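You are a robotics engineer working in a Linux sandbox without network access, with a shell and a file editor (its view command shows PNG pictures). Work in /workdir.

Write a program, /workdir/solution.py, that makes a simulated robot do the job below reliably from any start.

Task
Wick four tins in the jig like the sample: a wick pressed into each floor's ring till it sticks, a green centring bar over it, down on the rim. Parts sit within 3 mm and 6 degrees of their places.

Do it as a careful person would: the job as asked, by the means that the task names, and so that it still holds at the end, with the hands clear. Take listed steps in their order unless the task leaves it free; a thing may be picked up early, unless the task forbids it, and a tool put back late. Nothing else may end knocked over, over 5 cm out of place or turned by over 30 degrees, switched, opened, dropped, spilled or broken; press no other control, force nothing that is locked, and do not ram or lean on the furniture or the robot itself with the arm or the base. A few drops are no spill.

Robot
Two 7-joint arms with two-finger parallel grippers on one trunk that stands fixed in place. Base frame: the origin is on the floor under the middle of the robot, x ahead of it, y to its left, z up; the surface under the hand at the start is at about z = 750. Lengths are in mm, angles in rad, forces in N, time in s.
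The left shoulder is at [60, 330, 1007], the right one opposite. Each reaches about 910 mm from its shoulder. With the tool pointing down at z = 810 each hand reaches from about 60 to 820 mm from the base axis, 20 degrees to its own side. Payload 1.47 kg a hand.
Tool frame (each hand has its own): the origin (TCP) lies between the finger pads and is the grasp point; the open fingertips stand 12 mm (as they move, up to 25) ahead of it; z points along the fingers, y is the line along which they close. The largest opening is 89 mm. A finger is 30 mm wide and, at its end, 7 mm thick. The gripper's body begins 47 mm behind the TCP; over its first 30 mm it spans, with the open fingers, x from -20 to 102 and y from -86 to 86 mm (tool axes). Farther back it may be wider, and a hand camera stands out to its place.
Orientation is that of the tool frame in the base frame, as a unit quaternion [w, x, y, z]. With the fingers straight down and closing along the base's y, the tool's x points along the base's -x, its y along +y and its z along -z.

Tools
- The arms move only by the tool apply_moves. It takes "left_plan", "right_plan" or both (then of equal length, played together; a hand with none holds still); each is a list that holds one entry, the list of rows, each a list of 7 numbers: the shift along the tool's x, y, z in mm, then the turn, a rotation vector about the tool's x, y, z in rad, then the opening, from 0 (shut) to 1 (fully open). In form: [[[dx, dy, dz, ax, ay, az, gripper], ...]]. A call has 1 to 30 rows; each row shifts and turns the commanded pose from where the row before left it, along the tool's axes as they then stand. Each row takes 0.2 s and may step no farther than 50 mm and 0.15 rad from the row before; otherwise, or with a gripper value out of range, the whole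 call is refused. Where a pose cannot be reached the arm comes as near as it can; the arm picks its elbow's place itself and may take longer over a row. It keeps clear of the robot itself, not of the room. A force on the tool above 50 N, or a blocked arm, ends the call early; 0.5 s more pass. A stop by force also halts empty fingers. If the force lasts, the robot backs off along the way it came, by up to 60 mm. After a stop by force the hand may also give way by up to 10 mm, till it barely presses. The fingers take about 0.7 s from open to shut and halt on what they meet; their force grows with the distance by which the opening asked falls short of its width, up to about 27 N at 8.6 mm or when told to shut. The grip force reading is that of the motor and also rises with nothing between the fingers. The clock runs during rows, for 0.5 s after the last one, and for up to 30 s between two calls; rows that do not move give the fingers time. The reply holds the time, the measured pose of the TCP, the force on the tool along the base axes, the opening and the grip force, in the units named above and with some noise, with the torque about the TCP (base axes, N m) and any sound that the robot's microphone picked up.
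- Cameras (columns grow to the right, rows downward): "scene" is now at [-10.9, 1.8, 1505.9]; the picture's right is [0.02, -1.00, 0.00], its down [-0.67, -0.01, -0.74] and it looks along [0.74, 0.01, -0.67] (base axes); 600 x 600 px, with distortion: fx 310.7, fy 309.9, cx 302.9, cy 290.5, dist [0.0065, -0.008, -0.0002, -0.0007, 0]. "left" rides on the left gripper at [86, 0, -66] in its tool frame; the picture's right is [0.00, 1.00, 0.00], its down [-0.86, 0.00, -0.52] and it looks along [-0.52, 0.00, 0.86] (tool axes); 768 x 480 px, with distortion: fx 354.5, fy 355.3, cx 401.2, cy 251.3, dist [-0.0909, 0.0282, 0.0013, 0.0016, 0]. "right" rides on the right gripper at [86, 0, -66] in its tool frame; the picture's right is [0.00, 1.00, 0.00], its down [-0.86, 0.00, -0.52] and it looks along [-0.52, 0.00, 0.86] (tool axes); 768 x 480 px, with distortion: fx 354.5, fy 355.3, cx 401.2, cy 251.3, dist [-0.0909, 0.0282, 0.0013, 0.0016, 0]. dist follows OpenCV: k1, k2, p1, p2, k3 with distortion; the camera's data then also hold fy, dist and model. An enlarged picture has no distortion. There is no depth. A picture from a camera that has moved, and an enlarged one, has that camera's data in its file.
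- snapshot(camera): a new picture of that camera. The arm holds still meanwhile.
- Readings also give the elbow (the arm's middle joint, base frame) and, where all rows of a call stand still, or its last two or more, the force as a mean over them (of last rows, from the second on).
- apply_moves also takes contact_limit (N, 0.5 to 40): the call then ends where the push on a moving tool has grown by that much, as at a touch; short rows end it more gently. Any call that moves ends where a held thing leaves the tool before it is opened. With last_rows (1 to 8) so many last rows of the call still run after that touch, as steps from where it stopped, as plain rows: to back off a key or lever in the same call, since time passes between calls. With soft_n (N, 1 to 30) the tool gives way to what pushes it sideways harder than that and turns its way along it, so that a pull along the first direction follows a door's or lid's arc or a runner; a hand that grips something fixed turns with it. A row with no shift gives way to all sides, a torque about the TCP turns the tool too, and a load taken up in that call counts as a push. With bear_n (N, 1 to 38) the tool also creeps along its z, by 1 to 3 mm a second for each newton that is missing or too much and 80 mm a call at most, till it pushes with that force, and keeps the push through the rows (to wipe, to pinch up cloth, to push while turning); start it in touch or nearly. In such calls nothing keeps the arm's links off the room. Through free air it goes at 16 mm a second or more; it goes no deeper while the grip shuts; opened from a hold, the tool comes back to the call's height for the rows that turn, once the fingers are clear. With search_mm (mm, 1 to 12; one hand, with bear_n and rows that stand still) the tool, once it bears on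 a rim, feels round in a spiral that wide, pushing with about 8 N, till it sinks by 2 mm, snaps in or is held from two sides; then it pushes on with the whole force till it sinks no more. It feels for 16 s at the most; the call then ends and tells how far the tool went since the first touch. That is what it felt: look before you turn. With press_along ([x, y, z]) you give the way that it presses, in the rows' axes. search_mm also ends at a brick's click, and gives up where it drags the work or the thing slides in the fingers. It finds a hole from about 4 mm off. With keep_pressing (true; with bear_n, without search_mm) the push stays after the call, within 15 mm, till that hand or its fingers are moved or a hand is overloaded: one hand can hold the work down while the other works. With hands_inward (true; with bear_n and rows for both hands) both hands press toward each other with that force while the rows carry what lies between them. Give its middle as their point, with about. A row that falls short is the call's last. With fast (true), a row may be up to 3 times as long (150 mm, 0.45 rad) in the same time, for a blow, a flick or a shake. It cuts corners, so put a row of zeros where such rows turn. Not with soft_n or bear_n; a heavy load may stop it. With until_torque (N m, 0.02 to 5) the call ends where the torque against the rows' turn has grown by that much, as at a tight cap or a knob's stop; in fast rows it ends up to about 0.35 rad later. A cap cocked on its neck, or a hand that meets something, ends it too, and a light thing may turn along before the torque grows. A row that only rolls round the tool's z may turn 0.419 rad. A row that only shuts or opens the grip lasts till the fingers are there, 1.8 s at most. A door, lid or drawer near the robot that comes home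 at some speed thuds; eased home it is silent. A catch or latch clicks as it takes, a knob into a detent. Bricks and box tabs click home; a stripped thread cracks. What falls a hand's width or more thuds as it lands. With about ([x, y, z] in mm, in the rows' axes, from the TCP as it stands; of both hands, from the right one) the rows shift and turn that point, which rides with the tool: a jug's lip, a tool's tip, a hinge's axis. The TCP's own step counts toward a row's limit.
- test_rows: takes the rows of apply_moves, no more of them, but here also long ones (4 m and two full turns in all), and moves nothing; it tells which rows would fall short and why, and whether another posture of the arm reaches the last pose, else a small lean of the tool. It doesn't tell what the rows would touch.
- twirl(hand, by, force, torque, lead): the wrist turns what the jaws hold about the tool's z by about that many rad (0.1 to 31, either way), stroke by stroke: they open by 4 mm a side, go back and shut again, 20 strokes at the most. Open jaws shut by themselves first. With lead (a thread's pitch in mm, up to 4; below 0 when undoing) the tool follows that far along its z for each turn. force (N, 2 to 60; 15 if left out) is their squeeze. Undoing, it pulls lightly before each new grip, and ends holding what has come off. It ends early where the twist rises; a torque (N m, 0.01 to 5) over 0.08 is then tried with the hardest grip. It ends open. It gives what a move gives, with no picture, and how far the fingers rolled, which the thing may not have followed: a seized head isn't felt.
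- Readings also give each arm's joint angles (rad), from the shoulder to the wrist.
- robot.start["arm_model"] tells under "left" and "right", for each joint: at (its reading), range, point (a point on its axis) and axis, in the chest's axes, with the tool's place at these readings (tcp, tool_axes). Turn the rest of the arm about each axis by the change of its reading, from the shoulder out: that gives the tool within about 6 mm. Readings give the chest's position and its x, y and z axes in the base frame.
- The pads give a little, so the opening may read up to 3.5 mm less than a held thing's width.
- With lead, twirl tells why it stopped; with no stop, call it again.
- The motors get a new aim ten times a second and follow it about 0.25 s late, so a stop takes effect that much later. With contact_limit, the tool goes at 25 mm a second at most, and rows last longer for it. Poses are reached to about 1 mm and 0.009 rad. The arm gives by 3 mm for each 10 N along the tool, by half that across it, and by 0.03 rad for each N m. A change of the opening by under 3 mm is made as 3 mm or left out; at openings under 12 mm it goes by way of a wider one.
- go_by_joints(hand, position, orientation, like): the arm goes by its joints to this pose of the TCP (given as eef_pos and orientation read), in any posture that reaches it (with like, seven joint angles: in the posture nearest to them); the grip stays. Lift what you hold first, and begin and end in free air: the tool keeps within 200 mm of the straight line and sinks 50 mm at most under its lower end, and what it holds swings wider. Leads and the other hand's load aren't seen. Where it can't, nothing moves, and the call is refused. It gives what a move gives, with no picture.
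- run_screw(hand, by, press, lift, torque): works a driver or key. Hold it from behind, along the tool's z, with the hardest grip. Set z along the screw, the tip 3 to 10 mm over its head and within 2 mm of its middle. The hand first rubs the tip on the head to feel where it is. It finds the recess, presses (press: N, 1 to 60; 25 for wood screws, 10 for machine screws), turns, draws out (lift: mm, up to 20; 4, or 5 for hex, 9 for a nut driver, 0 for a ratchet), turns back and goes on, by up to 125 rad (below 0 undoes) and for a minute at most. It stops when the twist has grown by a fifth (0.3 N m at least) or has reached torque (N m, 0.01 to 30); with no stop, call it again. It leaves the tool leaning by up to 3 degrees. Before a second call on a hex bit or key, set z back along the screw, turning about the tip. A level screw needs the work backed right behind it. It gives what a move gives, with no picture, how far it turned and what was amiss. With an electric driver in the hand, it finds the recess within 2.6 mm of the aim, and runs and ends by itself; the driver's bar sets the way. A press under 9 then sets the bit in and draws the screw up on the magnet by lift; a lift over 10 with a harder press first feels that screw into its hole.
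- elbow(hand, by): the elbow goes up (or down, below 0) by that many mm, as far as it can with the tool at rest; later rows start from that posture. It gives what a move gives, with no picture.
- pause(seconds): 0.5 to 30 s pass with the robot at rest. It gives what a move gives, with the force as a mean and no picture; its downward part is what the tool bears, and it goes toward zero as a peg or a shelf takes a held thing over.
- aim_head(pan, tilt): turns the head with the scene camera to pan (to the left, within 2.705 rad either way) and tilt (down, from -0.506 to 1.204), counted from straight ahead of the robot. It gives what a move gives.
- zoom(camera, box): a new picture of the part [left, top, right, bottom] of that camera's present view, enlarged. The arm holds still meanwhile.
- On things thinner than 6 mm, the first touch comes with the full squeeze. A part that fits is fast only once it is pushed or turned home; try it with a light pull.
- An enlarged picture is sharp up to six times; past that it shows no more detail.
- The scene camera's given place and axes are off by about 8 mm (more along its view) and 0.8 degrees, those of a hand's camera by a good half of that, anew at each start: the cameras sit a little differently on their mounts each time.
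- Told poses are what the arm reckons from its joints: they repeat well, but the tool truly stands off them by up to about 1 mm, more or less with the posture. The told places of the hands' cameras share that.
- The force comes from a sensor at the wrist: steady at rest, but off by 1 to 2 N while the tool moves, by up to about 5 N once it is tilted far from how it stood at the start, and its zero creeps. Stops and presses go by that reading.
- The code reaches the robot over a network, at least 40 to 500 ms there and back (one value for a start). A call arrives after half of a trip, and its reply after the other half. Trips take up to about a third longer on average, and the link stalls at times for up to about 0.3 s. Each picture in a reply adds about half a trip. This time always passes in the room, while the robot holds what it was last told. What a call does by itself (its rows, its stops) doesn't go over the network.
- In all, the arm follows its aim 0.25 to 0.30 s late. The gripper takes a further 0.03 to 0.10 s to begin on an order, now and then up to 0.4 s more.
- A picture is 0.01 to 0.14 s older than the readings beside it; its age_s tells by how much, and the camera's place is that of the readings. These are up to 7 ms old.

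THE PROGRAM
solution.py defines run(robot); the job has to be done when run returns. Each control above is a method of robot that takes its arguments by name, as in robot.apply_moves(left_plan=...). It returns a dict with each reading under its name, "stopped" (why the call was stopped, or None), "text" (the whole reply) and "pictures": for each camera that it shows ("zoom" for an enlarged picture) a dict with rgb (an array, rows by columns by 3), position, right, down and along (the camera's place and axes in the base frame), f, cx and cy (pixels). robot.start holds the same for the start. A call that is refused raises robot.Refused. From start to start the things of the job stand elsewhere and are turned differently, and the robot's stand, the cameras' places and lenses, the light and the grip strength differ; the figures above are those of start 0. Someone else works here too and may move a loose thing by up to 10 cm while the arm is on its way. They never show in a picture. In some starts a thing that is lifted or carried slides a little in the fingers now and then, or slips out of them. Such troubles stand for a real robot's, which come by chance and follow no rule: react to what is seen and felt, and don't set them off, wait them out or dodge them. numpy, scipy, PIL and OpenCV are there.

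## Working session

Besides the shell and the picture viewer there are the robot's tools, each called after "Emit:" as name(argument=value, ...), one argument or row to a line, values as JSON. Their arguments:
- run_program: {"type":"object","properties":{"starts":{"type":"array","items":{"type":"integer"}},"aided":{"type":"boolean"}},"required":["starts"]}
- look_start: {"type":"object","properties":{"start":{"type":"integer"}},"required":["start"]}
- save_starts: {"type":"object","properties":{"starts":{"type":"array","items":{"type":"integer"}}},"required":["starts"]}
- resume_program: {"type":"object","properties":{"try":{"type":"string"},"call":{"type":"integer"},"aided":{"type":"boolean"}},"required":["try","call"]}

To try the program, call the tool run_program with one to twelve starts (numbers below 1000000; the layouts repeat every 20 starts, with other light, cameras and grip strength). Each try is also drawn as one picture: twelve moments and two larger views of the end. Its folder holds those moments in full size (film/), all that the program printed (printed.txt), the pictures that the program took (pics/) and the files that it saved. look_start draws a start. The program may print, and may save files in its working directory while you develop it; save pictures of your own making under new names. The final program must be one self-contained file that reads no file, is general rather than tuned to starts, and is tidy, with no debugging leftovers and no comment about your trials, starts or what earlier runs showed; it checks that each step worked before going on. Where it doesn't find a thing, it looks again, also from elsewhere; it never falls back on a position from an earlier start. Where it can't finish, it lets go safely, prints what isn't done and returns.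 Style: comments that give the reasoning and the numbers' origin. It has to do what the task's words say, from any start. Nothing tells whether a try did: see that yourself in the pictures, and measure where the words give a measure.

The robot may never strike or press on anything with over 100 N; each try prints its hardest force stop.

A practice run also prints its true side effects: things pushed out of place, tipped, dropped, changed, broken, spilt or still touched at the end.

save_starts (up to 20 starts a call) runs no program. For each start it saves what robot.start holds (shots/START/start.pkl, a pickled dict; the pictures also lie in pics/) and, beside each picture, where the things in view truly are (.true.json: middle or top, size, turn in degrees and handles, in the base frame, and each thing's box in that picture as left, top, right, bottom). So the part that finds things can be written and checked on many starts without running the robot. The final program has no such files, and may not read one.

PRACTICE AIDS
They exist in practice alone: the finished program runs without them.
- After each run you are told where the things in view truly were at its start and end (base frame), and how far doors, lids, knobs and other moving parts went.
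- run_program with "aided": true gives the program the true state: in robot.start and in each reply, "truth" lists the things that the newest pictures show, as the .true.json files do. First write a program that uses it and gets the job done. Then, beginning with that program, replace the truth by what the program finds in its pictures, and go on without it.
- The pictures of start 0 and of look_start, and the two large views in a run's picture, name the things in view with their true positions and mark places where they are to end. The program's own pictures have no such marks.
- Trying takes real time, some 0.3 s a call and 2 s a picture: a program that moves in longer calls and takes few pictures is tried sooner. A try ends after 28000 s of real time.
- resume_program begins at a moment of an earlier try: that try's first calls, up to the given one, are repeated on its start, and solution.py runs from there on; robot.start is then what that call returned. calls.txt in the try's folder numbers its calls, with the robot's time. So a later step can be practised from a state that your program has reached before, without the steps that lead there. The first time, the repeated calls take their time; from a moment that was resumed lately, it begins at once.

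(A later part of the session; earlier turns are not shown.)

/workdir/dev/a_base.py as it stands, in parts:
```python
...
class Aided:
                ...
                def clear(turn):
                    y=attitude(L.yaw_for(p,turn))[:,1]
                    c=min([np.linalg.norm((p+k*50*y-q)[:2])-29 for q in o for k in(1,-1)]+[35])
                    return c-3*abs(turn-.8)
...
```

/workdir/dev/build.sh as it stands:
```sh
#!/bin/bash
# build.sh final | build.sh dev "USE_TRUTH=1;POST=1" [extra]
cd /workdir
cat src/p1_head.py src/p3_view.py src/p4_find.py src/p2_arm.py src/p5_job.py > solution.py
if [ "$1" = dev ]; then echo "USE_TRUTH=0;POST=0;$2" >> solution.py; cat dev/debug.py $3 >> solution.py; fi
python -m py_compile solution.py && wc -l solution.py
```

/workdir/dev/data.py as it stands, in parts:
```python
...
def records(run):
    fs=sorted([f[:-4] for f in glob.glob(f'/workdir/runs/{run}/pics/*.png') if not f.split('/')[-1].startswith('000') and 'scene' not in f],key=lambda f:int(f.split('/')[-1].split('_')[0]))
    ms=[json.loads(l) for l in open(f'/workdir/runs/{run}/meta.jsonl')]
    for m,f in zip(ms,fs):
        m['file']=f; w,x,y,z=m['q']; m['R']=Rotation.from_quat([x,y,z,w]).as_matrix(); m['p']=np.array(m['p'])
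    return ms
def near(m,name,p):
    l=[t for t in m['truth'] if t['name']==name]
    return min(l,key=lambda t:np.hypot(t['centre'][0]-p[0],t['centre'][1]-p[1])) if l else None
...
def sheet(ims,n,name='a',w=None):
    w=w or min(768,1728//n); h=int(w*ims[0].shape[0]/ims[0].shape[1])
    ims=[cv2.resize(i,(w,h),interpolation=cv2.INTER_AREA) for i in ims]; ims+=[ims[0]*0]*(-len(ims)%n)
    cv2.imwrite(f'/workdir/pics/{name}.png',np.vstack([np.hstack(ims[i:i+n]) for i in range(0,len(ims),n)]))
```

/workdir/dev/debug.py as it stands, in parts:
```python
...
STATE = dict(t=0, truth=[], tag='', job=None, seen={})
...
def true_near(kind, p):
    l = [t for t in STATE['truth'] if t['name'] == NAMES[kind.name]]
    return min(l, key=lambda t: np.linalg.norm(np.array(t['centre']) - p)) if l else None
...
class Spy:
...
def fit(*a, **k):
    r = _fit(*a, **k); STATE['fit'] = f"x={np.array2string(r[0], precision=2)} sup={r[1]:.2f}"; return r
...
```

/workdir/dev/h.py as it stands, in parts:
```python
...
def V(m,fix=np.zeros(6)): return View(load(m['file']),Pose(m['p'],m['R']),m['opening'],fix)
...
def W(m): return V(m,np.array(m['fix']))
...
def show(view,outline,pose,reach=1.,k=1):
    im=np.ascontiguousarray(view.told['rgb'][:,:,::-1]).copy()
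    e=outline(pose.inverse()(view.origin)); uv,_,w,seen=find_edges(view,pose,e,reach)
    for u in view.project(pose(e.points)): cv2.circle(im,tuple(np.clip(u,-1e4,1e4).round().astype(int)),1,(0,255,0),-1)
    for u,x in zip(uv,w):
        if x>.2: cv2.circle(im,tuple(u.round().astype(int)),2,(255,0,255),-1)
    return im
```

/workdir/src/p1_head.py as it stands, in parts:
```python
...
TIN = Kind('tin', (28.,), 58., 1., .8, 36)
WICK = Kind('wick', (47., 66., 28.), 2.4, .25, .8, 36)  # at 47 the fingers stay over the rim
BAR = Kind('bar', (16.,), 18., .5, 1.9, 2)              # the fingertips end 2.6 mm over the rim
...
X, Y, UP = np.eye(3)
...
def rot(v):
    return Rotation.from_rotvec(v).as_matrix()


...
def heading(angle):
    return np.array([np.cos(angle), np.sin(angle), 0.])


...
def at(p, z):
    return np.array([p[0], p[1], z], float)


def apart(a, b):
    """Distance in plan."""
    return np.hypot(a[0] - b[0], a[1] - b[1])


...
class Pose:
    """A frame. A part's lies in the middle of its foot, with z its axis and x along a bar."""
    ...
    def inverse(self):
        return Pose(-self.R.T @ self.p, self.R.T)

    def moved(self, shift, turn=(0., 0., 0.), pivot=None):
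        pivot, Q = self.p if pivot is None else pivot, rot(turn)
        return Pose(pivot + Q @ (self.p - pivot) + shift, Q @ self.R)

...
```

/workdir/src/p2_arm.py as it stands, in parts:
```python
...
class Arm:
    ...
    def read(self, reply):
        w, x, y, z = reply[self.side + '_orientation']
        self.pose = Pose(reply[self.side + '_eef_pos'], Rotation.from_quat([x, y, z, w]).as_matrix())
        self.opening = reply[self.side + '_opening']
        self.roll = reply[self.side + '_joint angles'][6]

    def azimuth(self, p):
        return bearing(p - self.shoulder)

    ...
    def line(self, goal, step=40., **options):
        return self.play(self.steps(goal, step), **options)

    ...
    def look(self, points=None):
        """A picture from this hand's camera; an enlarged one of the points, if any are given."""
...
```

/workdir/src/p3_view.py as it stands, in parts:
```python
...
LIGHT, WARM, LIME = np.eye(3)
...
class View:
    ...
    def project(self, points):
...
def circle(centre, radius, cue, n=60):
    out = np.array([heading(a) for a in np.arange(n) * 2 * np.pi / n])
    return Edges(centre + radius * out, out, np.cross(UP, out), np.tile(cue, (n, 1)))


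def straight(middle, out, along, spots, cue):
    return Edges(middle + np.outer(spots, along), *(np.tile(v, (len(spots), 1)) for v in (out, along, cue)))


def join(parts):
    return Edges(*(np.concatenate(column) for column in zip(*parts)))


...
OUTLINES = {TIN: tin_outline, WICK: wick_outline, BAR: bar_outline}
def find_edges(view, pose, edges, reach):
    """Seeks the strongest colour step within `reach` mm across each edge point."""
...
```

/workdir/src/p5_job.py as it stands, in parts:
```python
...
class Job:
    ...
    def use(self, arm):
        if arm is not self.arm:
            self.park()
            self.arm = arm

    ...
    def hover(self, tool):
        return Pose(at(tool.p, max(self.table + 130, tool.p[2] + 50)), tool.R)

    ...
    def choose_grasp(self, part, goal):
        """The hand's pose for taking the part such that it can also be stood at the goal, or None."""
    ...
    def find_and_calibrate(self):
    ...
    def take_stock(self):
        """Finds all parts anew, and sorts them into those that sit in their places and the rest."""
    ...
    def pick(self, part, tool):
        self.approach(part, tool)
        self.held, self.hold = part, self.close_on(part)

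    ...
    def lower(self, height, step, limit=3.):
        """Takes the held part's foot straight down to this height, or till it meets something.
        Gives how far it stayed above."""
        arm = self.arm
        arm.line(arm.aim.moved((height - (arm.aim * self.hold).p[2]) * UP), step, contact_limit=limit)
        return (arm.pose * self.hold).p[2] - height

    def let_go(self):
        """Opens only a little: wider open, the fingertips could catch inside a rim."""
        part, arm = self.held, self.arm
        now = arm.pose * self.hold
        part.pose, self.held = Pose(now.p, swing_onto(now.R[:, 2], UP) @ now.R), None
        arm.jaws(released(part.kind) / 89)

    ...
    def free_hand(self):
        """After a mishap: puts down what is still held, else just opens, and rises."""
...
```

View /workdir/runs/036_start19/film.png

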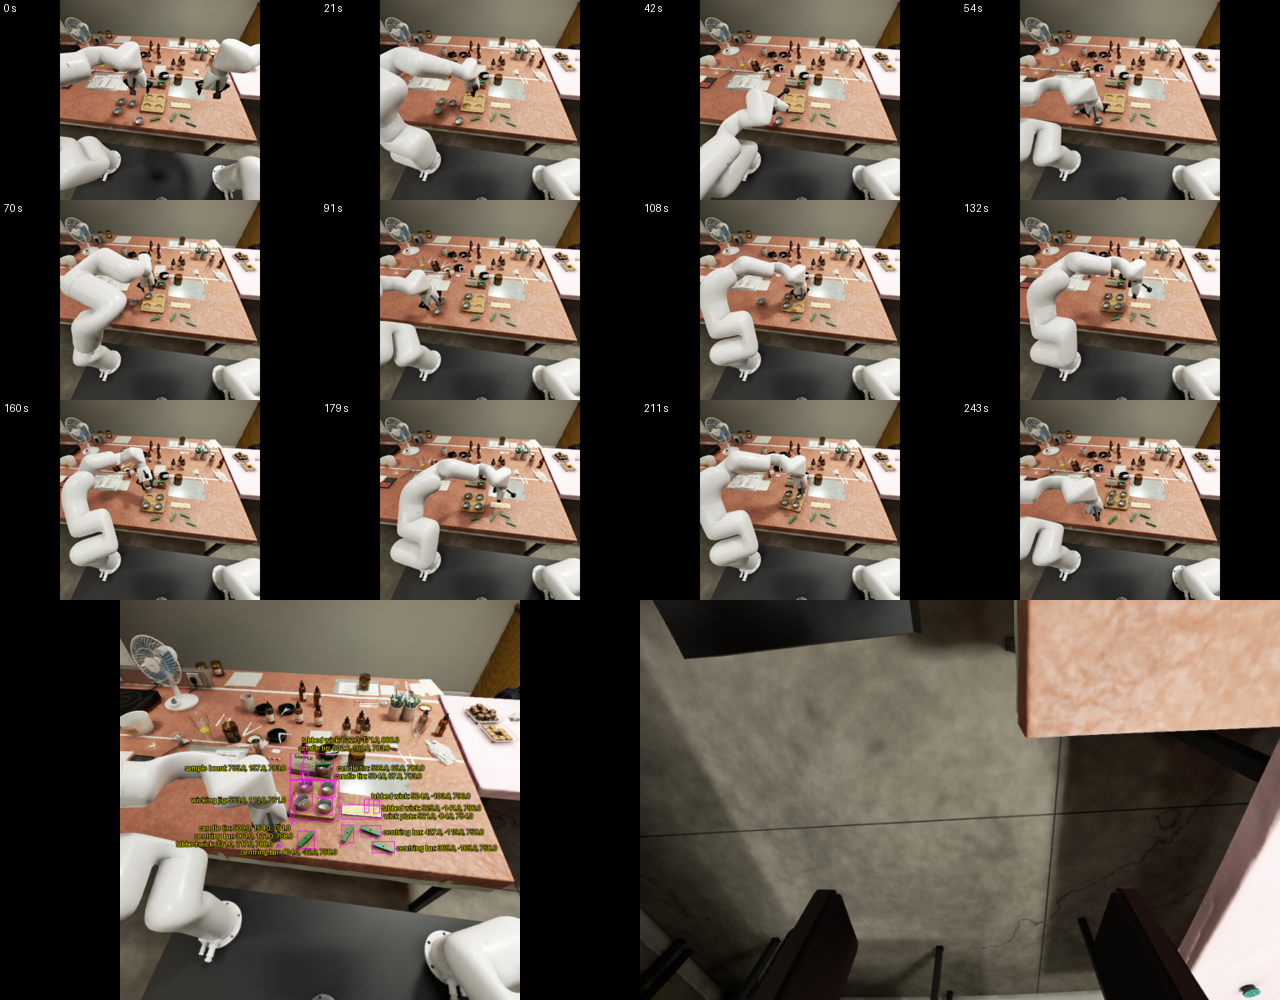

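```bash
cd /workdir && cat > dev/track.py <<'EOF'
import json,sys
# track.py run name : prints whenever the set of places of things with that name changes
ms=[json.loads(l) for l in open(f'/workdir/runs/{sys.argv[1]}/meta.jsonl')]
lo,hi=(int(sys.argv[3]),int(sys.argv[4])) if len(sys.argv)>3 else (0,9999)
seen=[]
for m in ms:
    new=[(tuple(int(c) for c in t['centre']),int(t['yaw']),t['tilt']) for t in m['truth'] if sys.argv[2] in t['name'] and 'centre' in t]
    out=[n for n in new if n not in seen]; seen+=out
    if out and lo<=m['n']<=hi: print(m['n'],m['tag'][:22],[round(v) for v in m['p']],out)
EOF
python dev/track.py 036_start19 jig; python dev/track.py 036_start19 "candle tin" 100 150;  python dev/track.py 036_start19 "tabbed" 120 150; echo; python dev/track.py 033_start4 jig
```

```text
3 find_and_calibrate [441, 393, 1079] [((515, 140, 761), -90, 0)]
129 check_hold [468, 189, 874] [((526, 152, 761), -97, 0)]
136 measure tin in its poc [466, 188, 882] [((527, 153, 761), -97, 0)]
138 check_hold [482, 307, 834] [((534, 161, 761), -102, 0)]
156 check_hold [564, 94, 873] [((534, 153, 761), -100, 0)]
174 check_hold [468, 94, 873] [((553, 113, 761), -91, 0)]
114  [564, 190, 897] [((549, 181, 879), -151, 40), ((562, 93, 783), 50, 0)]
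120 measure tin in its pla [564, 189, 879] [((563, 188, 783), -152, 0)]
129 check_hold [468, 189, 874] [((579, 194, 783), -158, 0), ((473, 110, 783), 174, 0), ((486, 207, 786), -95, 6), ((567, 99, 783), 43, 0)]
136 measure tin in its poc [466, 188, 882] [((581, 194, 783), -159, 0), ((474, 112, 783), 173, 0), ((491, 210, 790), -94, 17), ((567, 100, 783), 43, 0)]
138 check_hold [482, 307, 834] [((590, 198, 783), -163, 0), ((479, 123, 783), 169, 0), ((498, 217, 783), -166, 0), ((570, 105, 783), 38, 0)]
120 measure tin in its pla [564, 189, 879] [((583, 199, 800), -137, 34)]
129 check_hold [468, 189, 874] [((601, 203, 800), -144, 35), ((464, 187, 836), -175, 7)]
136 measure tin in its poc [466, 188, 882] [((603, 203, 800), -145, 35), ((467, 188, 844), -174, 0)]
138 check_hold [482, 307, 834] [((612, 205, 800), -148, 35), ((483, 307, 796), -160, 2)]
149 measure wick where it  [483, 308, 879] [((483, 307, 788), -160, 0)]

3 find_and_calibrate [441, 394, 1080] [((465, 240, 761), -90, 0)]
218 check_hold [512, 288, 879] [((472, 243, 761), -90, 0)]
```

```bash
cd /workdir && python - <<'EOF'
exec(open('/workdir/dev/h.py').read())
ms=records('036_start19'); ims=[]
for m in ms:
    if m['n'] in (94,98,100,129):
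        v=W(m); t=near(m,'tabbed wick',m['p']); print(m['n'],m['tag'],m['p'],t['centre'],t['tilt'],np.round(m['hold'],2) if m['hold'] else None)
        im=np.ascontiguousarray(v.told['rgb'][:,:,::-1]).copy()
        if m['n']!=94:
            pose=Pose(m['p'],m['R'])(np.array([0,0,65.]))
            for u in v.project(pose+np.array([7.4*heading(a)+1.5*UP for a in np.arange(0,6.28,.4)]+[UP*z for z in (47,76)])): cv2.circle(im,tuple(u.round().astype(int)),1,(0,255,0),-1)
        ims.append(im)
sheet(ims,2)
EOF
```

```text
94 measure wick between the fingers [524.5 -25.1 822.3] [523.0, -27.0, 796.0] 0 [-0.16  0.   45.37  3.09  0.54  0.  ]
98 check_hold [563.3 189.  874.1] [562.0, 188.0, 849.0] 0 [ 0.04  0.   65.37 -3.13  0.28 -0.  ]
100 measure tin in its pocket [563.1 188.2 878.3] [561.0, 187.0, 853.0] 2 [-3.69  0.64 69.62 -3.13  0.28 -0.06]
129 check_hold [467.5 189.3 873.5] [464.0, 187.0, 836.0] 7 [ 0.63  0.   64.67  3.13 -0.27 -0.01]
```

View /workdir/pics/a.png

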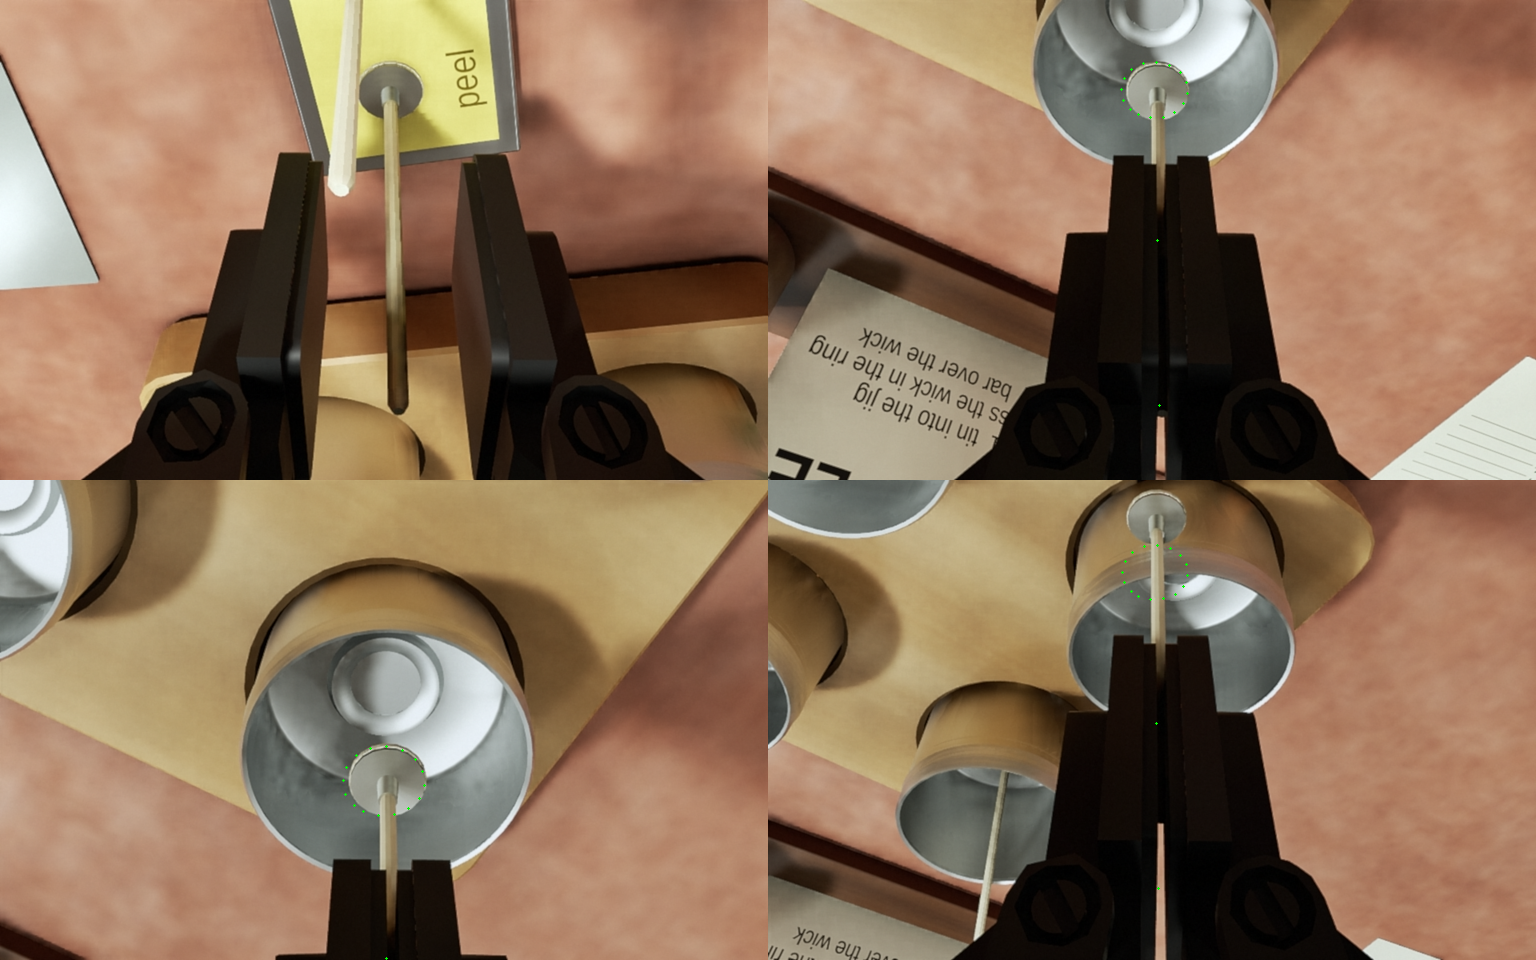

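```bash
cd /workdir && cat > dev/x3.py <<'EOF'

# ---- experiment: how do carried parts slide or fall?
def run(robot):
    spy = Spy(robot); job = Job(spy); STATE['job'] = job; Job.find_parts = truth_parts
    job.arm = job.right; job.use(job.left); job.find_and_calibrate(); arm = job.left
    for kind in (WICK, TIN, BAR):
        notes, fresh = [], True
        for n in range(COUNT):
            try:
                if fresh: job.take_stock(); fresh = False
                parts = [p for p in job.loose if p.kind is kind and apart(p.pose.p, arm.shoulder) < 680]
                if not parts: break
                part = min(parts, key=lambda p: abs(apart(p.pose.p, arm.shoulder) - 450))
                home = part.pose; job.pick(part, job.choose_grasp(part, home))
                def where():
                    arm.look(); t = true_near(kind, arm.pose.p); return arm.pose.inverse()(t['centre']), t['tilt']
                c0, t0 = where(); base = arm.aim; lift = 90 if kind is WICK else 55; note = '.'
                out = heading(arm.azimuth(base.p) + np.pi / 2) * 120
                for k, goal in enumerate([base.moved(lift * UP), base.moved(lift * UP + out), base.moved(lift * UP)]):
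                    note = f'drop{k}'
                    arm.line(goal, 20.); c, t = where(); note = '.'
                    if np.linalg.norm(c - c0) > 2 or abs(t - t0) > 1: notes.append(f"{k}:{np.round(c - c0).astype(int)}t{t}".replace(' ', ',').replace(',,', ',').replace('[,', '[')); c0, t0 = c, t
                notes.append(note)
                job.lower(home.p[2] + 22, 20.); job.lower(home.p[2] - 1, 3., 2.); job.let_go(); arm.line(job.hover(arm.aim)); part.pose = Pose(at(part.pose.p, home.p[2]), part.pose.R)
            except Mishap as m:
                arm.look(); t = true_near(kind, arm.pose.p); job.held = None
                notes.append(f"<{note if 'left the tool' in str(m) else str(m)[4:30]} t{t['tilt']} z{t['centre'][2]:.0f}>"); job.free_hand(); fresh = True
        print(kind.name, ' '.join(notes))
EOF
dev/build.sh dev "COUNT=14" dev/x3.py
```

```text
1258 solution.py
```

Emit:
run_program(
  starts=[19,59,4],
  aided=true,
)

```text
start 19: the program ran to its end; ended at 959 s after 820 calls; force stops 0; side effects: none; picture: runs/037_start19/film.png
truly, at the start (base frame, mm): wicking jig middle [515.0, 140.0, 761.0], turned -90.0 degrees; candle tin middle [331.0, 216.0, 771.0], turned -157.0 degrees; tabbed wick middle [523.0, -27.0, 796.0], turned -89.0 degrees; centring bar middle [369.0, 104.0, 758.0], turned 113.0 degrees; candle tin middle [489.0, 405.0, 771.0], turned -144.0 degrees; tabbed wick middle [524.0, -65.0, 796.0], turned -89.0 degrees; centring bar middle [365.0, -165.0, 758.0], turned 75.0 degrees; candle tin middle [482.0, 306.0, 771.0], turned -73.0 degrees; tabbed wick middle [524.0, -103.0, 796.0], turned -89.0 degrees; centring bar middle [427.0, -119.0, 758.0], turned 73.0 degrees; candle tin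 middle [393.0, 401.0, 771.0], turned 89.0 degrees; tabbed wick middle [525.0, -141.0, 796.0], turned -89.0 degrees; centring bar middle [404.0, -32.0, 758.0], turned 156.0 degrees; wick plate middle [521.0, -84.0, 754.0], turned -89.0 degrees; sample board middle [735.0, 157.0, 793.0], turned -94.0 degrees; metal sheet middle [729.0, -138.0, 751.0], turned -93.0 degrees
truly, at the end (base frame, mm): wicking jig middle [515.0, 140.0, 761.0], turned -90.0 degrees; candle tin middle [331.0, 216.0, 771.0], turned -157.0 degrees; tabbed wick middle [586.0, 63.0, 810.0], turned -105.0 degrees; centring bar middle [358.0, 97.0, 758.0], turned 106.0 degrees; candle tin middle [487.0, 411.0, 771.0], turned -143.0 degrees; tabbed wick middle [524.0, -64.0, 796.0], turned -89.0 degrees; centring bar middle [365.0, -165.0, 758.0], turned 75.0 degrees; candle tin middle [482.0, 306.0, 771.0], turned -73.0 degrees; tabbed wick middle [525.0, -102.0, 796.0], turned -89.0 degrees; centring bar middle [427.0, -119.0, 758.0], turned 73.0 degrees; tabbed wick middle [525.0, -140.0, 796.0], turned -89.0 degrees; centring bar middle [393.0, -56.0, 759.0], turned 156.0 degrees; wick plate middle [522.0, -83.0, 754.0], turned -89.0 degrees; sample board middle [735.0, 157.0, 793.0], turned -94.0 degrees
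truly, parts that move: spray button slides from 0 (shut) to 4 (open) mm: -0 at the start, -0 to -0 on the way, -0 at the end
wick . . . . . . <drop1 t0 z796> . . . . . <drop2 t0 z810> .
tin . . . . . . . . . . . . . .
bar . 0:[0,-22,52]t69 <drop1 t90 z759> . . . . 0:[-1,8,51]t20 <drop1 t0 z758> . . . . . . .

start 59: the program ran to its end; ended at 1042 s after 799 calls; force stops 0; side effects: none; picture: runs/037_start59/film.png
truly, at the start (base frame, mm): wicking jig middle [515.0, 140.0, 761.0], turned -90.0 degrees; candle tin middle [331.0, 216.0, 771.0], turned -157.0 degrees; tabbed wick middle [523.0, -27.0, 796.0], turned -89.0 degrees; centring bar middle [369.0, 104.0, 758.0], turned 113.0 degrees; candle tin middle [489.0, 405.0, 771.0], turned -144.0 degrees; tabbed wick middle [524.0, -65.0, 796.0], turned -89.0 degrees; centring bar middle [365.0, -165.0, 758.0], turned 75.0 degrees; candle tin middle [482.0, 306.0, 771.0], turned -73.0 degrees; tabbed wick middle [524.0, -103.0, 796.0], turned -89.0 degrees; centring bar middle [427.0, -119.0, 758.0], turned 73.0 degrees; candle tin middle [393.0, 401.0, 771.0], turned 89.0 degrees; tabbed wick middle [525.0, -141.0, 796.0], turned -89.0 degrees; centring bar middle [404.0, -32.0, 758.0], turned 156.0 degrees; wick plate middle [521.0, -84.0, 754.0], turned -89.0 degrees; sample board middle [735.0, 157.0, 793.0], turned -94.0 degrees; spray button middle [825.0, 206.0, 854.0], slid to -0.0 (shut 0.0, open 4.0)
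truly, at the end (base frame, mm): wicking jig middle [515.0, 140.0, 761.0], turned -90.0 degrees; candle tin middle [331.0, 216.0, 771.0], turned -157.0 degrees; centring bar middle [369.0, 104.0, 758.0], turned 113.0 degrees; candle tin middle [493.0, 402.0, 771.0], turned -148.0 degrees; tabbed wick middle [525.0, -65.0, 796.0], turned -90.0 degrees; centring bar middle [365.0, -165.0, 758.0], turned 75.0 degrees; candle tin middle [482.0, 306.0, 771.0], turned -73.0 degrees; tabbed wick middle [525.0, -103.0, 796.0], turned -90.0 degrees; centring bar middle [427.0, -119.0, 758.0], turned 73.0 degrees; candle tin middle [393.0, 401.0, 771.0], turned 89.0 degrees; tabbed wick middle [525.0, -141.0, 796.0], turned -90.0 degrees; centring bar middle [428.0, -15.0, 758.0], turned 155.0 degrees; wick plate middle [522.0, -84.0, 754.0], turned -90.0 degrees; metal sheet middle [729.0, -138.0, 751.0], turned -93.0 degrees; sample board middle [735.0, 157.0, 793.0], turned -94.0 degrees
truly, parts that move: spray button slides from 0 (shut) to 4 (open) mm: -0 at the start, -0 to -0 on the way, -0 at the end
wick . . . . . . . 2:[0,0,2]t0 . . <. t0 z796> . . . . .
tin . . . . . . . . . 2:[0,0,3]t1 . . . . .
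bar . . . 2:[0,-1,3]t0 . . . . . . <drop1 t0 z758> . . . .

start 4: the program ran to its end; ended at 1068 s after 776 calls; force stops 0; side effects: none; picture: runs/037_start4/film.png
truly, at the start (base frame, mm): wicking jig middle [465.0, 240.0, 761.0], turned -90.0 degrees; candle tin middle [443.0, 452.0, 771.0], turned -40.0 degrees; tabbed wick middle [499.0, 36.0, 796.0], turned -95.0 degrees; centring bar middle [391.0, -28.0, 758.0], turned -113.0 degrees; candle tin middle [413.0, 560.0, 771.0], turned -32.0 degrees; tabbed wick middle [496.0, -2.0, 796.0], turned -95.0 degrees; centring bar middle [374.0, 430.0, 758.0], turned 94.0 degrees; candle tin middle [382.0, 85.0, 771.0], turned 125.0 degrees; tabbed wick middle [493.0, -40.0, 796.0], turned -95.0 degrees; centring bar middle [318.0, 232.0, 758.0], turned -55.0 degrees; candle tin middle [311.0, 433.0, 771.0], turned -98.0 degrees; tabbed wick middle [490.0, -77.0, 796.0], turned -95.0 degrees; centring bar middle [292.0, -55.0, 758.0], turned -70.0 degrees; wick plate middle [492.0, -20.0, 754.0], turned -95.0 degrees; metal sheet middle [679.0, -38.0, 751.0], turned -93.0 degrees; candle jar middle [739.0, 49.0, 798.0], turned -20.0 degrees
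truly, at the end (base frame, mm): wicking jig middle [465.0, 240.0, 761.0], turned -90.0 degrees; candle tin middle [443.0, 452.0, 771.0], turned -40.0 degrees; tabbed wick middle [496.0, 35.0, 796.0], turned -76.0 degrees; centring bar middle [391.0, -28.0, 758.0], turned -113.0 degrees; candle tin middle [412.0, 564.0, 771.0], turned -30.0 degrees; centring bar middle [374.0, 430.0, 758.0], turned 94.0 degrees; candle tin middle [382.0, 85.0, 771.0], turned 125.0 degrees; centring bar middle [318.0, 232.0, 758.0], turned -55.0 degrees; candle tin middle [311.0, 433.0, 771.0], turned -98.0 degrees; centring bar middle [292.0, -60.0, 758.0], turned -70.0 degrees; wick plate middle [491.0, -20.0, 754.0], turned -94.0 degrees; metal sheet middle [679.0, -38.0, 751.0], turned -93.0 degrees
truly, parts that move: spray button slides from 0 (shut) to 4 (open) mm: -0 at the start, -0 to -0 on the way, -0 at the end
wick . . . . . . . . . . . . . .
tin . . . . . . . . . . . . . .
bar . . . . . . . . . . . . . .
```

```bash
cd /workdir && grep -v PIC runs/033_start4/log.txt | awk '/choose_grasp tin/{c++} c==4' | head -24 | cut -c1-190; grep "^    #.*J=" runs/033_start4/log.txt | head -32 | sed 's/F=.*J=/J=/' | cut -c5-110
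```

```text
choose_grasp tin (0.0s): [412.8 560.9 794.1] turn 0.78 lean 0.00
    #92 l t=151.5 n=9 at=[412.8, 560.2, 878.0] F=[0.2, 0.0, 0.0] op=88.8 J=[-0.9 -0.   0.3  2.4  0.   0.8 -2.4]  
measure tin where it was (0.0s): [tin [413.  561.7 748.1] tilt 0.0 err [-0.   1.7 -1.9] truetilt 0] x=[ 0.18  0.82 -0.  ] sup=1.00
    #94 l t=153.6 n=1 at=[412.8, 561.7, 862.8] F=[0.1, -0.1, 0.3] op=88.8 J=[-0.9 -0.   0.3  2.4 -0.   0.8 -2.4]  
    #95 l t=157.2 n=4 at=[413.0, 561.8, 793.7] F=[0.0, 0.0, 0.3] op=88.8 J=[-0.9  0.2  0.3  2.4 -0.1  0.6 -2.3] {'contact_limit': 5} 
measure tin between the fingers (0.0s): [tin [412.7 561.7 748.1] tilt 0.0 err [-0.3  1.7 -1.9] truetilt 0] x=[-0.23  0.05  0.  ] sup=0.99
    #97 l t=159.5 n=1 at=[412.9, 561.8, 793.7] F=[0.2, -0.3, 0.1] op=57.6 J=[-0.9  0.2  0.3  2.4 -0.1  0.6 -2.3]  
    #98 l t=160.5 n=1 at=[412.2, 561.4, 807.6] F=[0.2, -0.1, -0.3] op=57.6 J=[-0.9  0.1  0.3  2.4 -0.1  0.6 -2.3]  
    #99 l t=165.5 n=20 at=[513.3, 193.4, 828.9] F=[0.4, -0.3, 0.2] op=57.6 J=[-0.4  0.3  0.8  2.2 -0.3  0.8 -2.1]  
    #100 l t=166.5 n=1 at=[513.0, 193.6, 822.4] F=[0.2, -0.6, 0.0] op=57.6 J=[-0.4  0.3  0.7  2.2 -0.3  0.7 -2.1]  
check_hold (0.1s): [tin [512.8 193.6 776.8] tilt 0.1 err [ 0.8  0.6 -2.2] truetilt 0] x=[ 0.56 -0.03  0.63  0.  ] sup=0.15
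hand_for (0.0s): [512.2 193.3 776.1] [512.3 193.4 821.7]
    #102 l t=168.3 n=2 at=[513.0, 193.7, 822.6] F=[0.0, -0.2, 0.0] op=57.6 J=[-0.4  0.3  0.7  2.2 -0.3  0.7 -2.1]  
    #103 l t=169.5 n=2 at=[512.9, 193.8, 822.6] F=[0.2, 0.0, 0.0] op=57.6 J=[-0.4  0.3  0.7  2.2 -0.3  0.7 -2.1]  
    #104 l t=170.6 n=2 at=[512.9, 193.7, 821.5] F=[-0.1, -0.2, -0.1] op=57.6 J=[-0.4  0.3  0.7  2.2 -0.3  0.7 -2.1]  
    #105 l t=171.8 n=2 at=[512.1, 193.3, 821.6] F=[0.0, -0.5, -0.2] op=57.6 J=[-0.4  0.3  0.7  2.2 -0.3  0.7 -2.1]  
    #106 l t=174.8 n=11 at=[512.8, 193.5, 805.9] F=[1.8, -1.2, 0.9] op=57.6 J=[-0.4  0.4  0.7  2.2 -0.4  0.7 -2.1] {'contact_limit': 8.0} 
lower (0.0s): over 0.7 [tin [512.7 193.3 760.3] tilt 0.2 err [ 0.7  0.4 -1.7] truetilt 0] x=[ 0.56 -0.03  0.63  0.  ] sup=0.15
    #107 l t=176.0 n=1 at=[512.1, 193.8, 805.1] F=[0.3, -0.3, 0.0] op=65.5 J=[-0.4  0.3  0.7  2.2 -0.4  0.7 -2.1]  
    #108 l t=177.6 n=4 at=[511.4, 193.8, 877.9] F=[0.3, -0.1, -0.3] op=65.5 J=[-0.5  0.2  0.8  2.2 -0.2  0.9 -2.2]  
measure tin in its place (0.0s): [tin [511.5 193.9 760.1] tilt 0.0 err [-0.5  0.9 -1.9] truetilt 0] x=[-1.28  0.55  0.  ] sup=0.94
set_tin (0.3s): 
choose_grasp wick (0.1s): [498.8  36.9 821.1] turn 1.90 lean 0.00
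    #110 l t=181.4 n=13 at=[499.5, 37.4, 878.6] F=[0.2, -0.2, -0.2] op=21.6 J=[-0.1  0.4  0.7  1.9 -0.3  1.  -1. ]  
#1 r t=4.8 n=20 at=[229.7, -559.9, 1080.2] J=[-0.2 -0.8 -0.5  2.3 -0.3  1.6 -2.1]  
#2 l t=10.3 n=23 at=[441.1, 393.5, 1079.7] J=[-0.  -0.7 -0.1  2.5 -0.1  0.8  0.1]  
#4 l t=13.1 n=8 at=[443.9, 155.4, 1079.8] J=[ 0.3 -0.6  0.1  2.5  0.1  0.7 -0. ]  
#6 l t=15.9 n=8 at=[452.6, -91.0, 1079.7] J=[ 0.5 -0.1  0.3  2.   0.   0.7 -0. ]  
#8 l t=21.1 n=17 at=[461.3, 241.4, 900.2] J=[ 0.2  0.2  0.   2.   0.   1.4 -0. ]  
#10 l t=24.0 n=9 at=[461.4, 242.2, 880.1] J=[ 0.2 -0.1  0.   2.4  0.   0.8  1.1]  
#12 l t=26.8 n=8 at=[461.2, 242.2, 874.5] J=[ 0.2 -0.1 -0.   2.4  0.   0.8 -0. ]  
#14 l t=29.3 n=7 at=[461.0, 241.8, 880.3] J=[ 0.3 -0.1 -0.   2.4 -0.   0.8 -0.9]  
#16 l t=31.8 n=7 at=[460.7, 242.1, 929.7] J=[ 0.3 -0.1 -0.2  2.3  0.3  1.1 -2. ]  
#18 l t=34.1 n=6 at=[461.1, 241.7, 899.5] J=[ 0.3 -0.1 -0.1  2.4 -0.   0.9 -2.4]  
#20 l t=41.3 n=29 at=[373.0, 585.8, 936.5] J=[-0.8 -0.5  0.1  2.8  0.2  0.3 -0.1]  
#22 l t=43.3 n=4 at=[353.3, 480.8, 936.6] J=[-0.6 -0.9  0.1  3.   0.2  0.4 -0.1]  
#24 l t=45.6 n=6 at=[414.6, 321.7, 937.0] J=[-0.1 -0.7  0.2  3.   0.3  0.4 -0.2]  
#26 l t=47.6 n=4 at=[373.6, 228.1, 937.3] J=[ 0.2 -0.9  0.2  3.   0.4  0.5 -0.2]  
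#28 l t=49.3 n=3 at=[418.9, 176.7, 937.5] J=[ 0.2 -0.6  0.3  2.8  0.4  0.3 -0.3]  
#30 l t=51.7 n=6 at=[288.9, 51.3, 938.0] J=[ 0.6 -0.7  0.3  2.9  0.5  0.4 -0.3]  
#32 l t=54.1 n=6 at=[419.0, -59.5, 937.7] J=[ 0.3 -0.   0.5  2.4  0.1  0.2 -0.1]  
#34 l t=59.9 n=23 at=[381.8, 85.9, 878.2] J=[ 0.2 -0.1  0.5  2.4  0.1  0.8 -2.5]  
#36 l t=61.2 n=1 at=[381.7, 86.2, 863.0] J=[ 0.2 -0.1  0.5  2.4  0.   0.8 -2.4]  
#37 l t=64.8 n=4 at=[381.4, 86.1, 795.2] J=[ 0.2  0.1  0.5  2.5 -0.1  0.6 -2.3] {'contact_limit': 5} 
#39 l t=67.1 n=1 at=[381.6, 86.0, 795.2] J=[ 0.2  0.1  0.5  2.5 -0.1  0.6 -2.3]  
#40 l t=68.1 n=1 at=[381.2, 86.7, 810.0] J=[ 0.2  0.1  0.5  2.5 -0.1  0.6 -2.4]  
#41 l t=71.4 n=12 at=[511.5, 288.2, 822.7] J=[-0.1  0.2  0.2  2.3 -0.1  0.7 -2.3]  
#43 l t=73.0 n=2 at=[511.0, 287.0, 823.2] J=[-0.1  0.2  0.2  2.3 -0.1  0.7 -2.3]  
#44 l t=74.2 n=2 at=[511.7, 287.7, 823.2] J=[-0.1  0.2  0.2  2.3 -0.1  0.7 -2.3]  
#45 l t=77.2 n=11 at=[511.3, 287.5, 806.9] J=[-0.2  0.2  0.3  2.3 -0.1  0.6 -2.3] {'contact_limit': 8.0} 
#46 l t=78.3 n=1 at=[511.3, 287.5, 806.5] J=[-0.2  0.2  0.3  2.3 -0.1  0.6 -2.3]  
#47 l t=80.0 n=4 at=[511.0, 287.5, 877.3] J=[-0.2  0.1  0.3  2.2 -0.   0.8 -2.3]  
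#49 l t=82.8 n=8 at=[310.3, 433.8, 877.0] J=[-0.4 -0.6  0.   2.8  0.   0.9 -2.3]  
#51 l t=84.2 n=1 at=[310.0, 434.4, 862.5] J=[-0.4 -0.6  0.1  2.9  0.   0.8 -2.3]  
#52 l t=87.7 n=4 at=[309.5, 434.6, 793.6] J=[-0.4 -0.3  0.   2.9  0.   0.5 -2.3] {'contact_limit': 5} 
#54 l t=90.0 n=1 at=[309.0, 434.4, 793.5] J=[-0.4 -0.3  0.   2.9  0.   0.5 -2.3]  
```

```bash
cd /workdir && grep -v PIC runs/033_start4/log.txt | awk '/choose_grasp tin/{c++} c==2' | head -26 | cut -c1-170; python dev/track.py 033_start4 "candle tin" 50 80;  python - <<'EOF'
exec(open('/workdir/dev/h.py').read())
ms=records('033_start4'); ims=[]
for m in ms:
    if m['tag'].startswith('check_hold') and len(ims)<4:
        v=W(m); h=np.array(m['hold']); pose=Pose(m['p'],m['R'])*Pose(h[:3],rot(h[3:]))
        ims.append(show(v,tin_outline,pose,2.)); print(m['n'])
sheet(ims,2,w=640)
EOF
```

```text
choose_grasp tin (0.0s): [310.8 433.9 794.1] turn 0.86 lean 0.00
    #49 l t=82.8 n=8 at=[310.3, 433.8, 877.0] F=[0.4, -0.2, 0.1] op=88.8 J=[-0.4 -0.6  0.   2.8  0.   0.9 -2.3]  
measure tin where it was (0.0s): [tin [309.8 434.7 748.1] tilt 0.0 err [-1.2  1.7 -1.9] truetilt 0] x=[-0.96  0.82  0.04] sup=0.87
    #51 l t=84.2 n=1 at=[310.0, 434.4, 862.5] F=[0.2, -0.1, 0.1] op=88.8 J=[-0.4 -0.6  0.1  2.9  0.   0.8 -2.3]  
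    #52 l t=87.7 n=4 at=[309.5, 434.6, 793.6] F=[0.4, -0.1, 0.4] op=88.8 J=[-0.4 -0.3  0.   2.9  0.   0.5 -2.3] {'contact_limit': 5} 
measure tin between the fingers (0.0s): [tin [310.3 434.6 748.1] tilt 0.0 err [-0.7  1.6 -1.9] truetilt 0] x=[ 0.44 -0.05  0.  ] sup=0.82
    #54 l t=90.0 n=1 at=[309.0, 434.4, 793.5] F=[0.2, 0.0, 0.0] op=57.6 J=[-0.4 -0.3  0.   2.9  0.   0.5 -2.3]  
    #55 l t=91.0 n=1 at=[309.7, 434.4, 807.1] F=[0.2, -0.5, -0.3] op=57.6 J=[-0.4 -0.4  0.   2.9  0.   0.6 -2.3]  
    #56 l t=93.9 n=10 at=[417.8, 287.5, 821.7] F=[0.2, -0.4, -0.3] op=57.6 J=[-0.1 -0.1  0.2  2.6  0.   0.6 -2.4]  
check_hold (0.1s): [tin [420.5 289.9 773.5] tilt 0.6 err [ 3.3  2.7 -4.5] truetilt 0] x=[ 1.05 -0.04  0.04 -0.01] sup=0.20
hand_for (0.0s): [417.3 288.4 776.1] [415.1 286.3 824.3]
    #58 l t=95.5 n=2 at=[415.0, 286.7, 824.9] F=[0.3, -0.1, -0.3] op=57.6 J=[-0.1 -0.1  0.2  2.6  0.1  0.6 -2.4]  
    #59 l t=98.8 n=12 at=[416.3, 286.7, 812.9] F=[1.4, 0.0, 0.2] op=57.6 J=[-0.1 -0.1  0.2  2.6  0.1  0.6 -2.4] {'contact_limit': 8.0} stopped in row 12 (left hand): the 
lower (0.0s): over 5.1 [tin [418.6 288.6 764.7] tilt 0.3 err [ 3.6  2.7 -5.3] truetilt 6] x=[ 1.05 -0.04  0.04 -0.01] sup=0.20
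    #60 l t=100.0 n=1 at=[414.4, 286.2, 812.7] F=[0.4, -0.2, 0.0] op=65.5 J=[-0.1 -0.1  0.2  2.6  0.1  0.6 -2.4]  
    #61 l t=101.6 n=4 at=[414.1, 286.7, 878.1] F=[0.6, -0.3, 0.1] op=65.5 J=[-0.1 -0.2  0.2  2.6  0.1  0.8 -2.4]  
!! measure tin in its place: the tin is not in its place x=[0.95 2.8  0.  ] sup=0.26
!! set_tin: the tin is not in its place x=[0.95 2.8  0.  ] sup=0.26
    #63 l t=103.0 n=1 at=[414.2, 286.7, 877.8] F=[0.2, -0.1, 0.0] op=65.5 J=[-0.1 -0.2  0.2  2.6  0.1  0.8 -2.4]  
free_hand (0.0s): 
    #64 l t=109.0 n=26 at=[372.7, 585.8, 936.2] F=[0.5, 0.1, -0.5] op=0.0 J=[-1.  -0.5  0.3  2.8  0.4  0.3 -0.3]  
    #66 l t=111.0 n=4 at=[353.8, 480.3, 937.0] F=[1.0, -0.5, -1.0] op=0.0 J=[-0.7 -0.9  0.4  3.   0.5  0.5 -0.3]  
    #68 l t=113.3 n=6 at=[415.1, 321.8, 937.8] F=[1.5, -0.9, -1.1] op=0.0 J=[-0.3 -0.8  0.5  2.9  0.7  0.4 -0.4]  
    #70 l t=115.3 n=4 at=[373.9, 227.9, 937.6] F=[1.7, -1.5, -1.1] op=0.0 J=[-0.1 -0.9  0.5  3.   0.7  0.6 -0.5]  
    #72 l t=117.0 n=3 at=[418.6, 176.6, 937.5] F=[1.8, -1.4, -1.4] op=0.0 J=[-0.1 -0.6  0.6  2.8  0.7  0.4 -0.5]  
    #74 l t=119.3 n=6 at=[289.0, 51.9, 937.9] F=[2.2, -1.2, -0.9] op=0.0 J=[ 0.4 -0.8  0.6  2.9  0.9  0.5 -0.6]  
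57 check_hold [418, 288, 822] [((417, 287, 799), -133, 0)]
62 measure tin in its pla [414, 287, 878] [((418, 287, 788), -133, 10)]
42
57
87
101
```

View /workdir/pics/a.png

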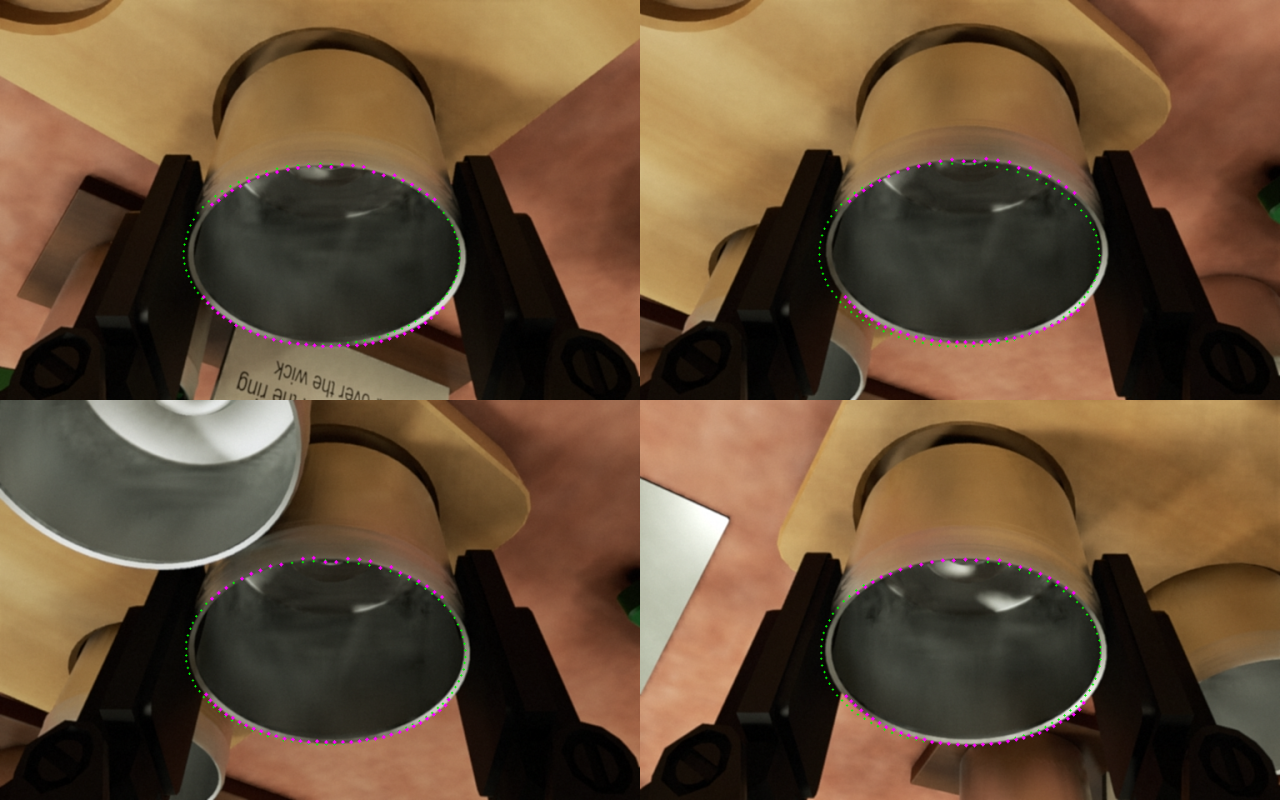

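```bash
cd /workdir && cat > dev/t5.py <<'EOF'
exec(open('/workdir/dev/h.py').read())
def raw(m,fix):
    v=V(m,fix); v.clear[2:-2,2:-2]=1; return v
for run in ('034_start19','036_start19','034_start9','034_start2','033_start4','033_start10','037_start59','037_start4'):
    ms=records(run); fix=np.array(ms[-1]['fix'] if ms[-1]['side']=='left' else [m for m in ms if m['side']=='left'][-1]['fix'])
    cal=[m for m in ms if m['tag'].startswith('find_and')][-6:]
    out=[]
    for m in cal[:4]:
        v=raw(m,fix); T=Pose(m['p'],m['R'])
        r=[]
        for s in (1,-1):
            e=straight(np.array([15,7.*s,0]),s*Y,UP,np.linspace(12,22,10),LIGHT)
            uv,n,w,_=find_edges(v,T,e,3.); r.append(np.median(np.sum((uv-v.project(T(e.points)))*n,1)))
        e=straight(np.array([15,0,24.5]),UP,Y,np.array([-6,-5,-4,4,5,6.]),LIGHT); uv,n,w,_=find_edges(v,T,e,3.)
        out.append([(r[0]-r[1])/2,(r[0]+r[1])/2,np.median(np.sum((uv-v.project(T(e.points)))*n,1))])
    held={TIN:[],WICK:[]}
    for m in ms:
        if m['tag'].startswith('check_hold') and m['side']=='left':
            kind=TIN if m['opening']>50 else WICK if m['opening']<4 else None
            if not kind: continue
            h=np.array(m['hold']); T=Pose(m['p'],m['R']); H=Pose(h[:3],rot(h[3:])); v=W(m)
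            x,s=fit([v],OUTLINES[kind],lambda x:T*H.moved([x[0],x[1],0]),[3,3],(3.,2.,1.))
            held[kind].append(np.round([*x,s],1).tolist())
    print(run,'fix',fix[:3],fix[3:]*1e3,'finger y,w,tip',np.median(out,0),'\n    tin',held[TIN][:4],'wick',held[WICK][:4])
EOF
python dev/t5.py
```

```text
034_start19 fix [-1.08 -1.94  2.06] [ 7.44  0.84 -0.79] finger y,w,tip [-0.46 -1.08 -0.2 ] 
    tin [[-0.4, 0.4, 1.0], [0.3, 0.2, 1.0], [0.0, 0.2, 1.0], [0.6, 1.2, 1.0]] wick [[-0.4, 0.2, 0.9], [-0.6, 0.9, 0.9], [-0.3, 0.5, 0.8], [-0.1, 0.4, 0.7]]
036_start19 fix [-1.27 -2.07  1.25] [ 6.53  0.67 -1.09] finger y,w,tip [-0.46 -1.09 -0.45] 
    tin [[0.2, 0.6, 1.0], [0.1, 0.2, 1.0], [0.5, 0.5, 0.9], [0.3, 0.6, 1.0]] wick [[-0.7, 0.6, 0.8], [1.4, 0.4, 0.2], [4.2, -0.3, 0.7], [-1.1, 0.7, 0.8]]
034_start9 fix [-0.32 -4.23 -1.49] [ 0.45 -3.79  1.53] finger y,w,tip [ 0.54 -1.11 -0.54] 
    tin [[0.3, 0.2, 0.9], [0.4, 0.5, 0.9], [0.2, 0.0, 0.8], [0.3, 0.4, 0.9]] wick [[0.4, 0.3, 0.8], [-0.5, 0.4, 0.7], [-0.3, 0.2, 0.8], [0.9, 0.1, 0.8]]
034_start2 fix [ 0.33  5.39 -9.57] [-8.53 -7.15 -9.16] finger y,w,tip [ 0.03 -1.04 -0.32] 
    tin [[0.7, 0.1, 0.9], [0.4, 0.2, 0.8], [0.7, 0.3, 0.9], [-0.0, 0.1, 0.8]] wick [[-0.0, 0.5, 0.7], [-0.7, 0.0, 0.7], [0.0, 0.3, 0.5], [0.3, 0.4, 0.7]]
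033_start4 fix [2.37 1.18 1.09] [5.07 2.38 0.22] finger y,w,tip [-0.48 -1.21 -0.37] 
    tin [[-0.6, 0.9, 0.6], [0.9, 1.6, 0.8], [0.4, 0.7, 0.7], [0.1, 1.6, 0.9]] wick [[0.5, 0.5, 0.9], [0.5, 1.0, 0.8], [0.4, 1.1, 0.7]]
033_start10 fix [-8.77 -1.84  3.32] [ -5.81 -11.62   0.31] finger y,w,tip [ 0.82 -1.01 -0.4 ] 
    tin [[-0.1, 0.2, 1.0], [-0.2, -0.4, 0.9], [-0.1, -0.1, 1.0], [-0.6, -0.2, 1.0]] wick [[0.4, -0.4, 0.8], [-0.4, -0.2, 0.7], [-0.5, -0.3, 0.9], [-0.5, -0.9, 0.8]]
037_start59 fix [-3.22 -1.14 -0.68] [ 9.45 -0.33 -6.85] finger y,w,tip [ 0.08 -1.05 -0.41] 
    tin [] wick []
037_start4 fix [2.46 1.12 0.52] [4.72 1.8  0.38] finger y,w,tip [-0.42 -1.19 -0.63] 
    tin [] wick []
```

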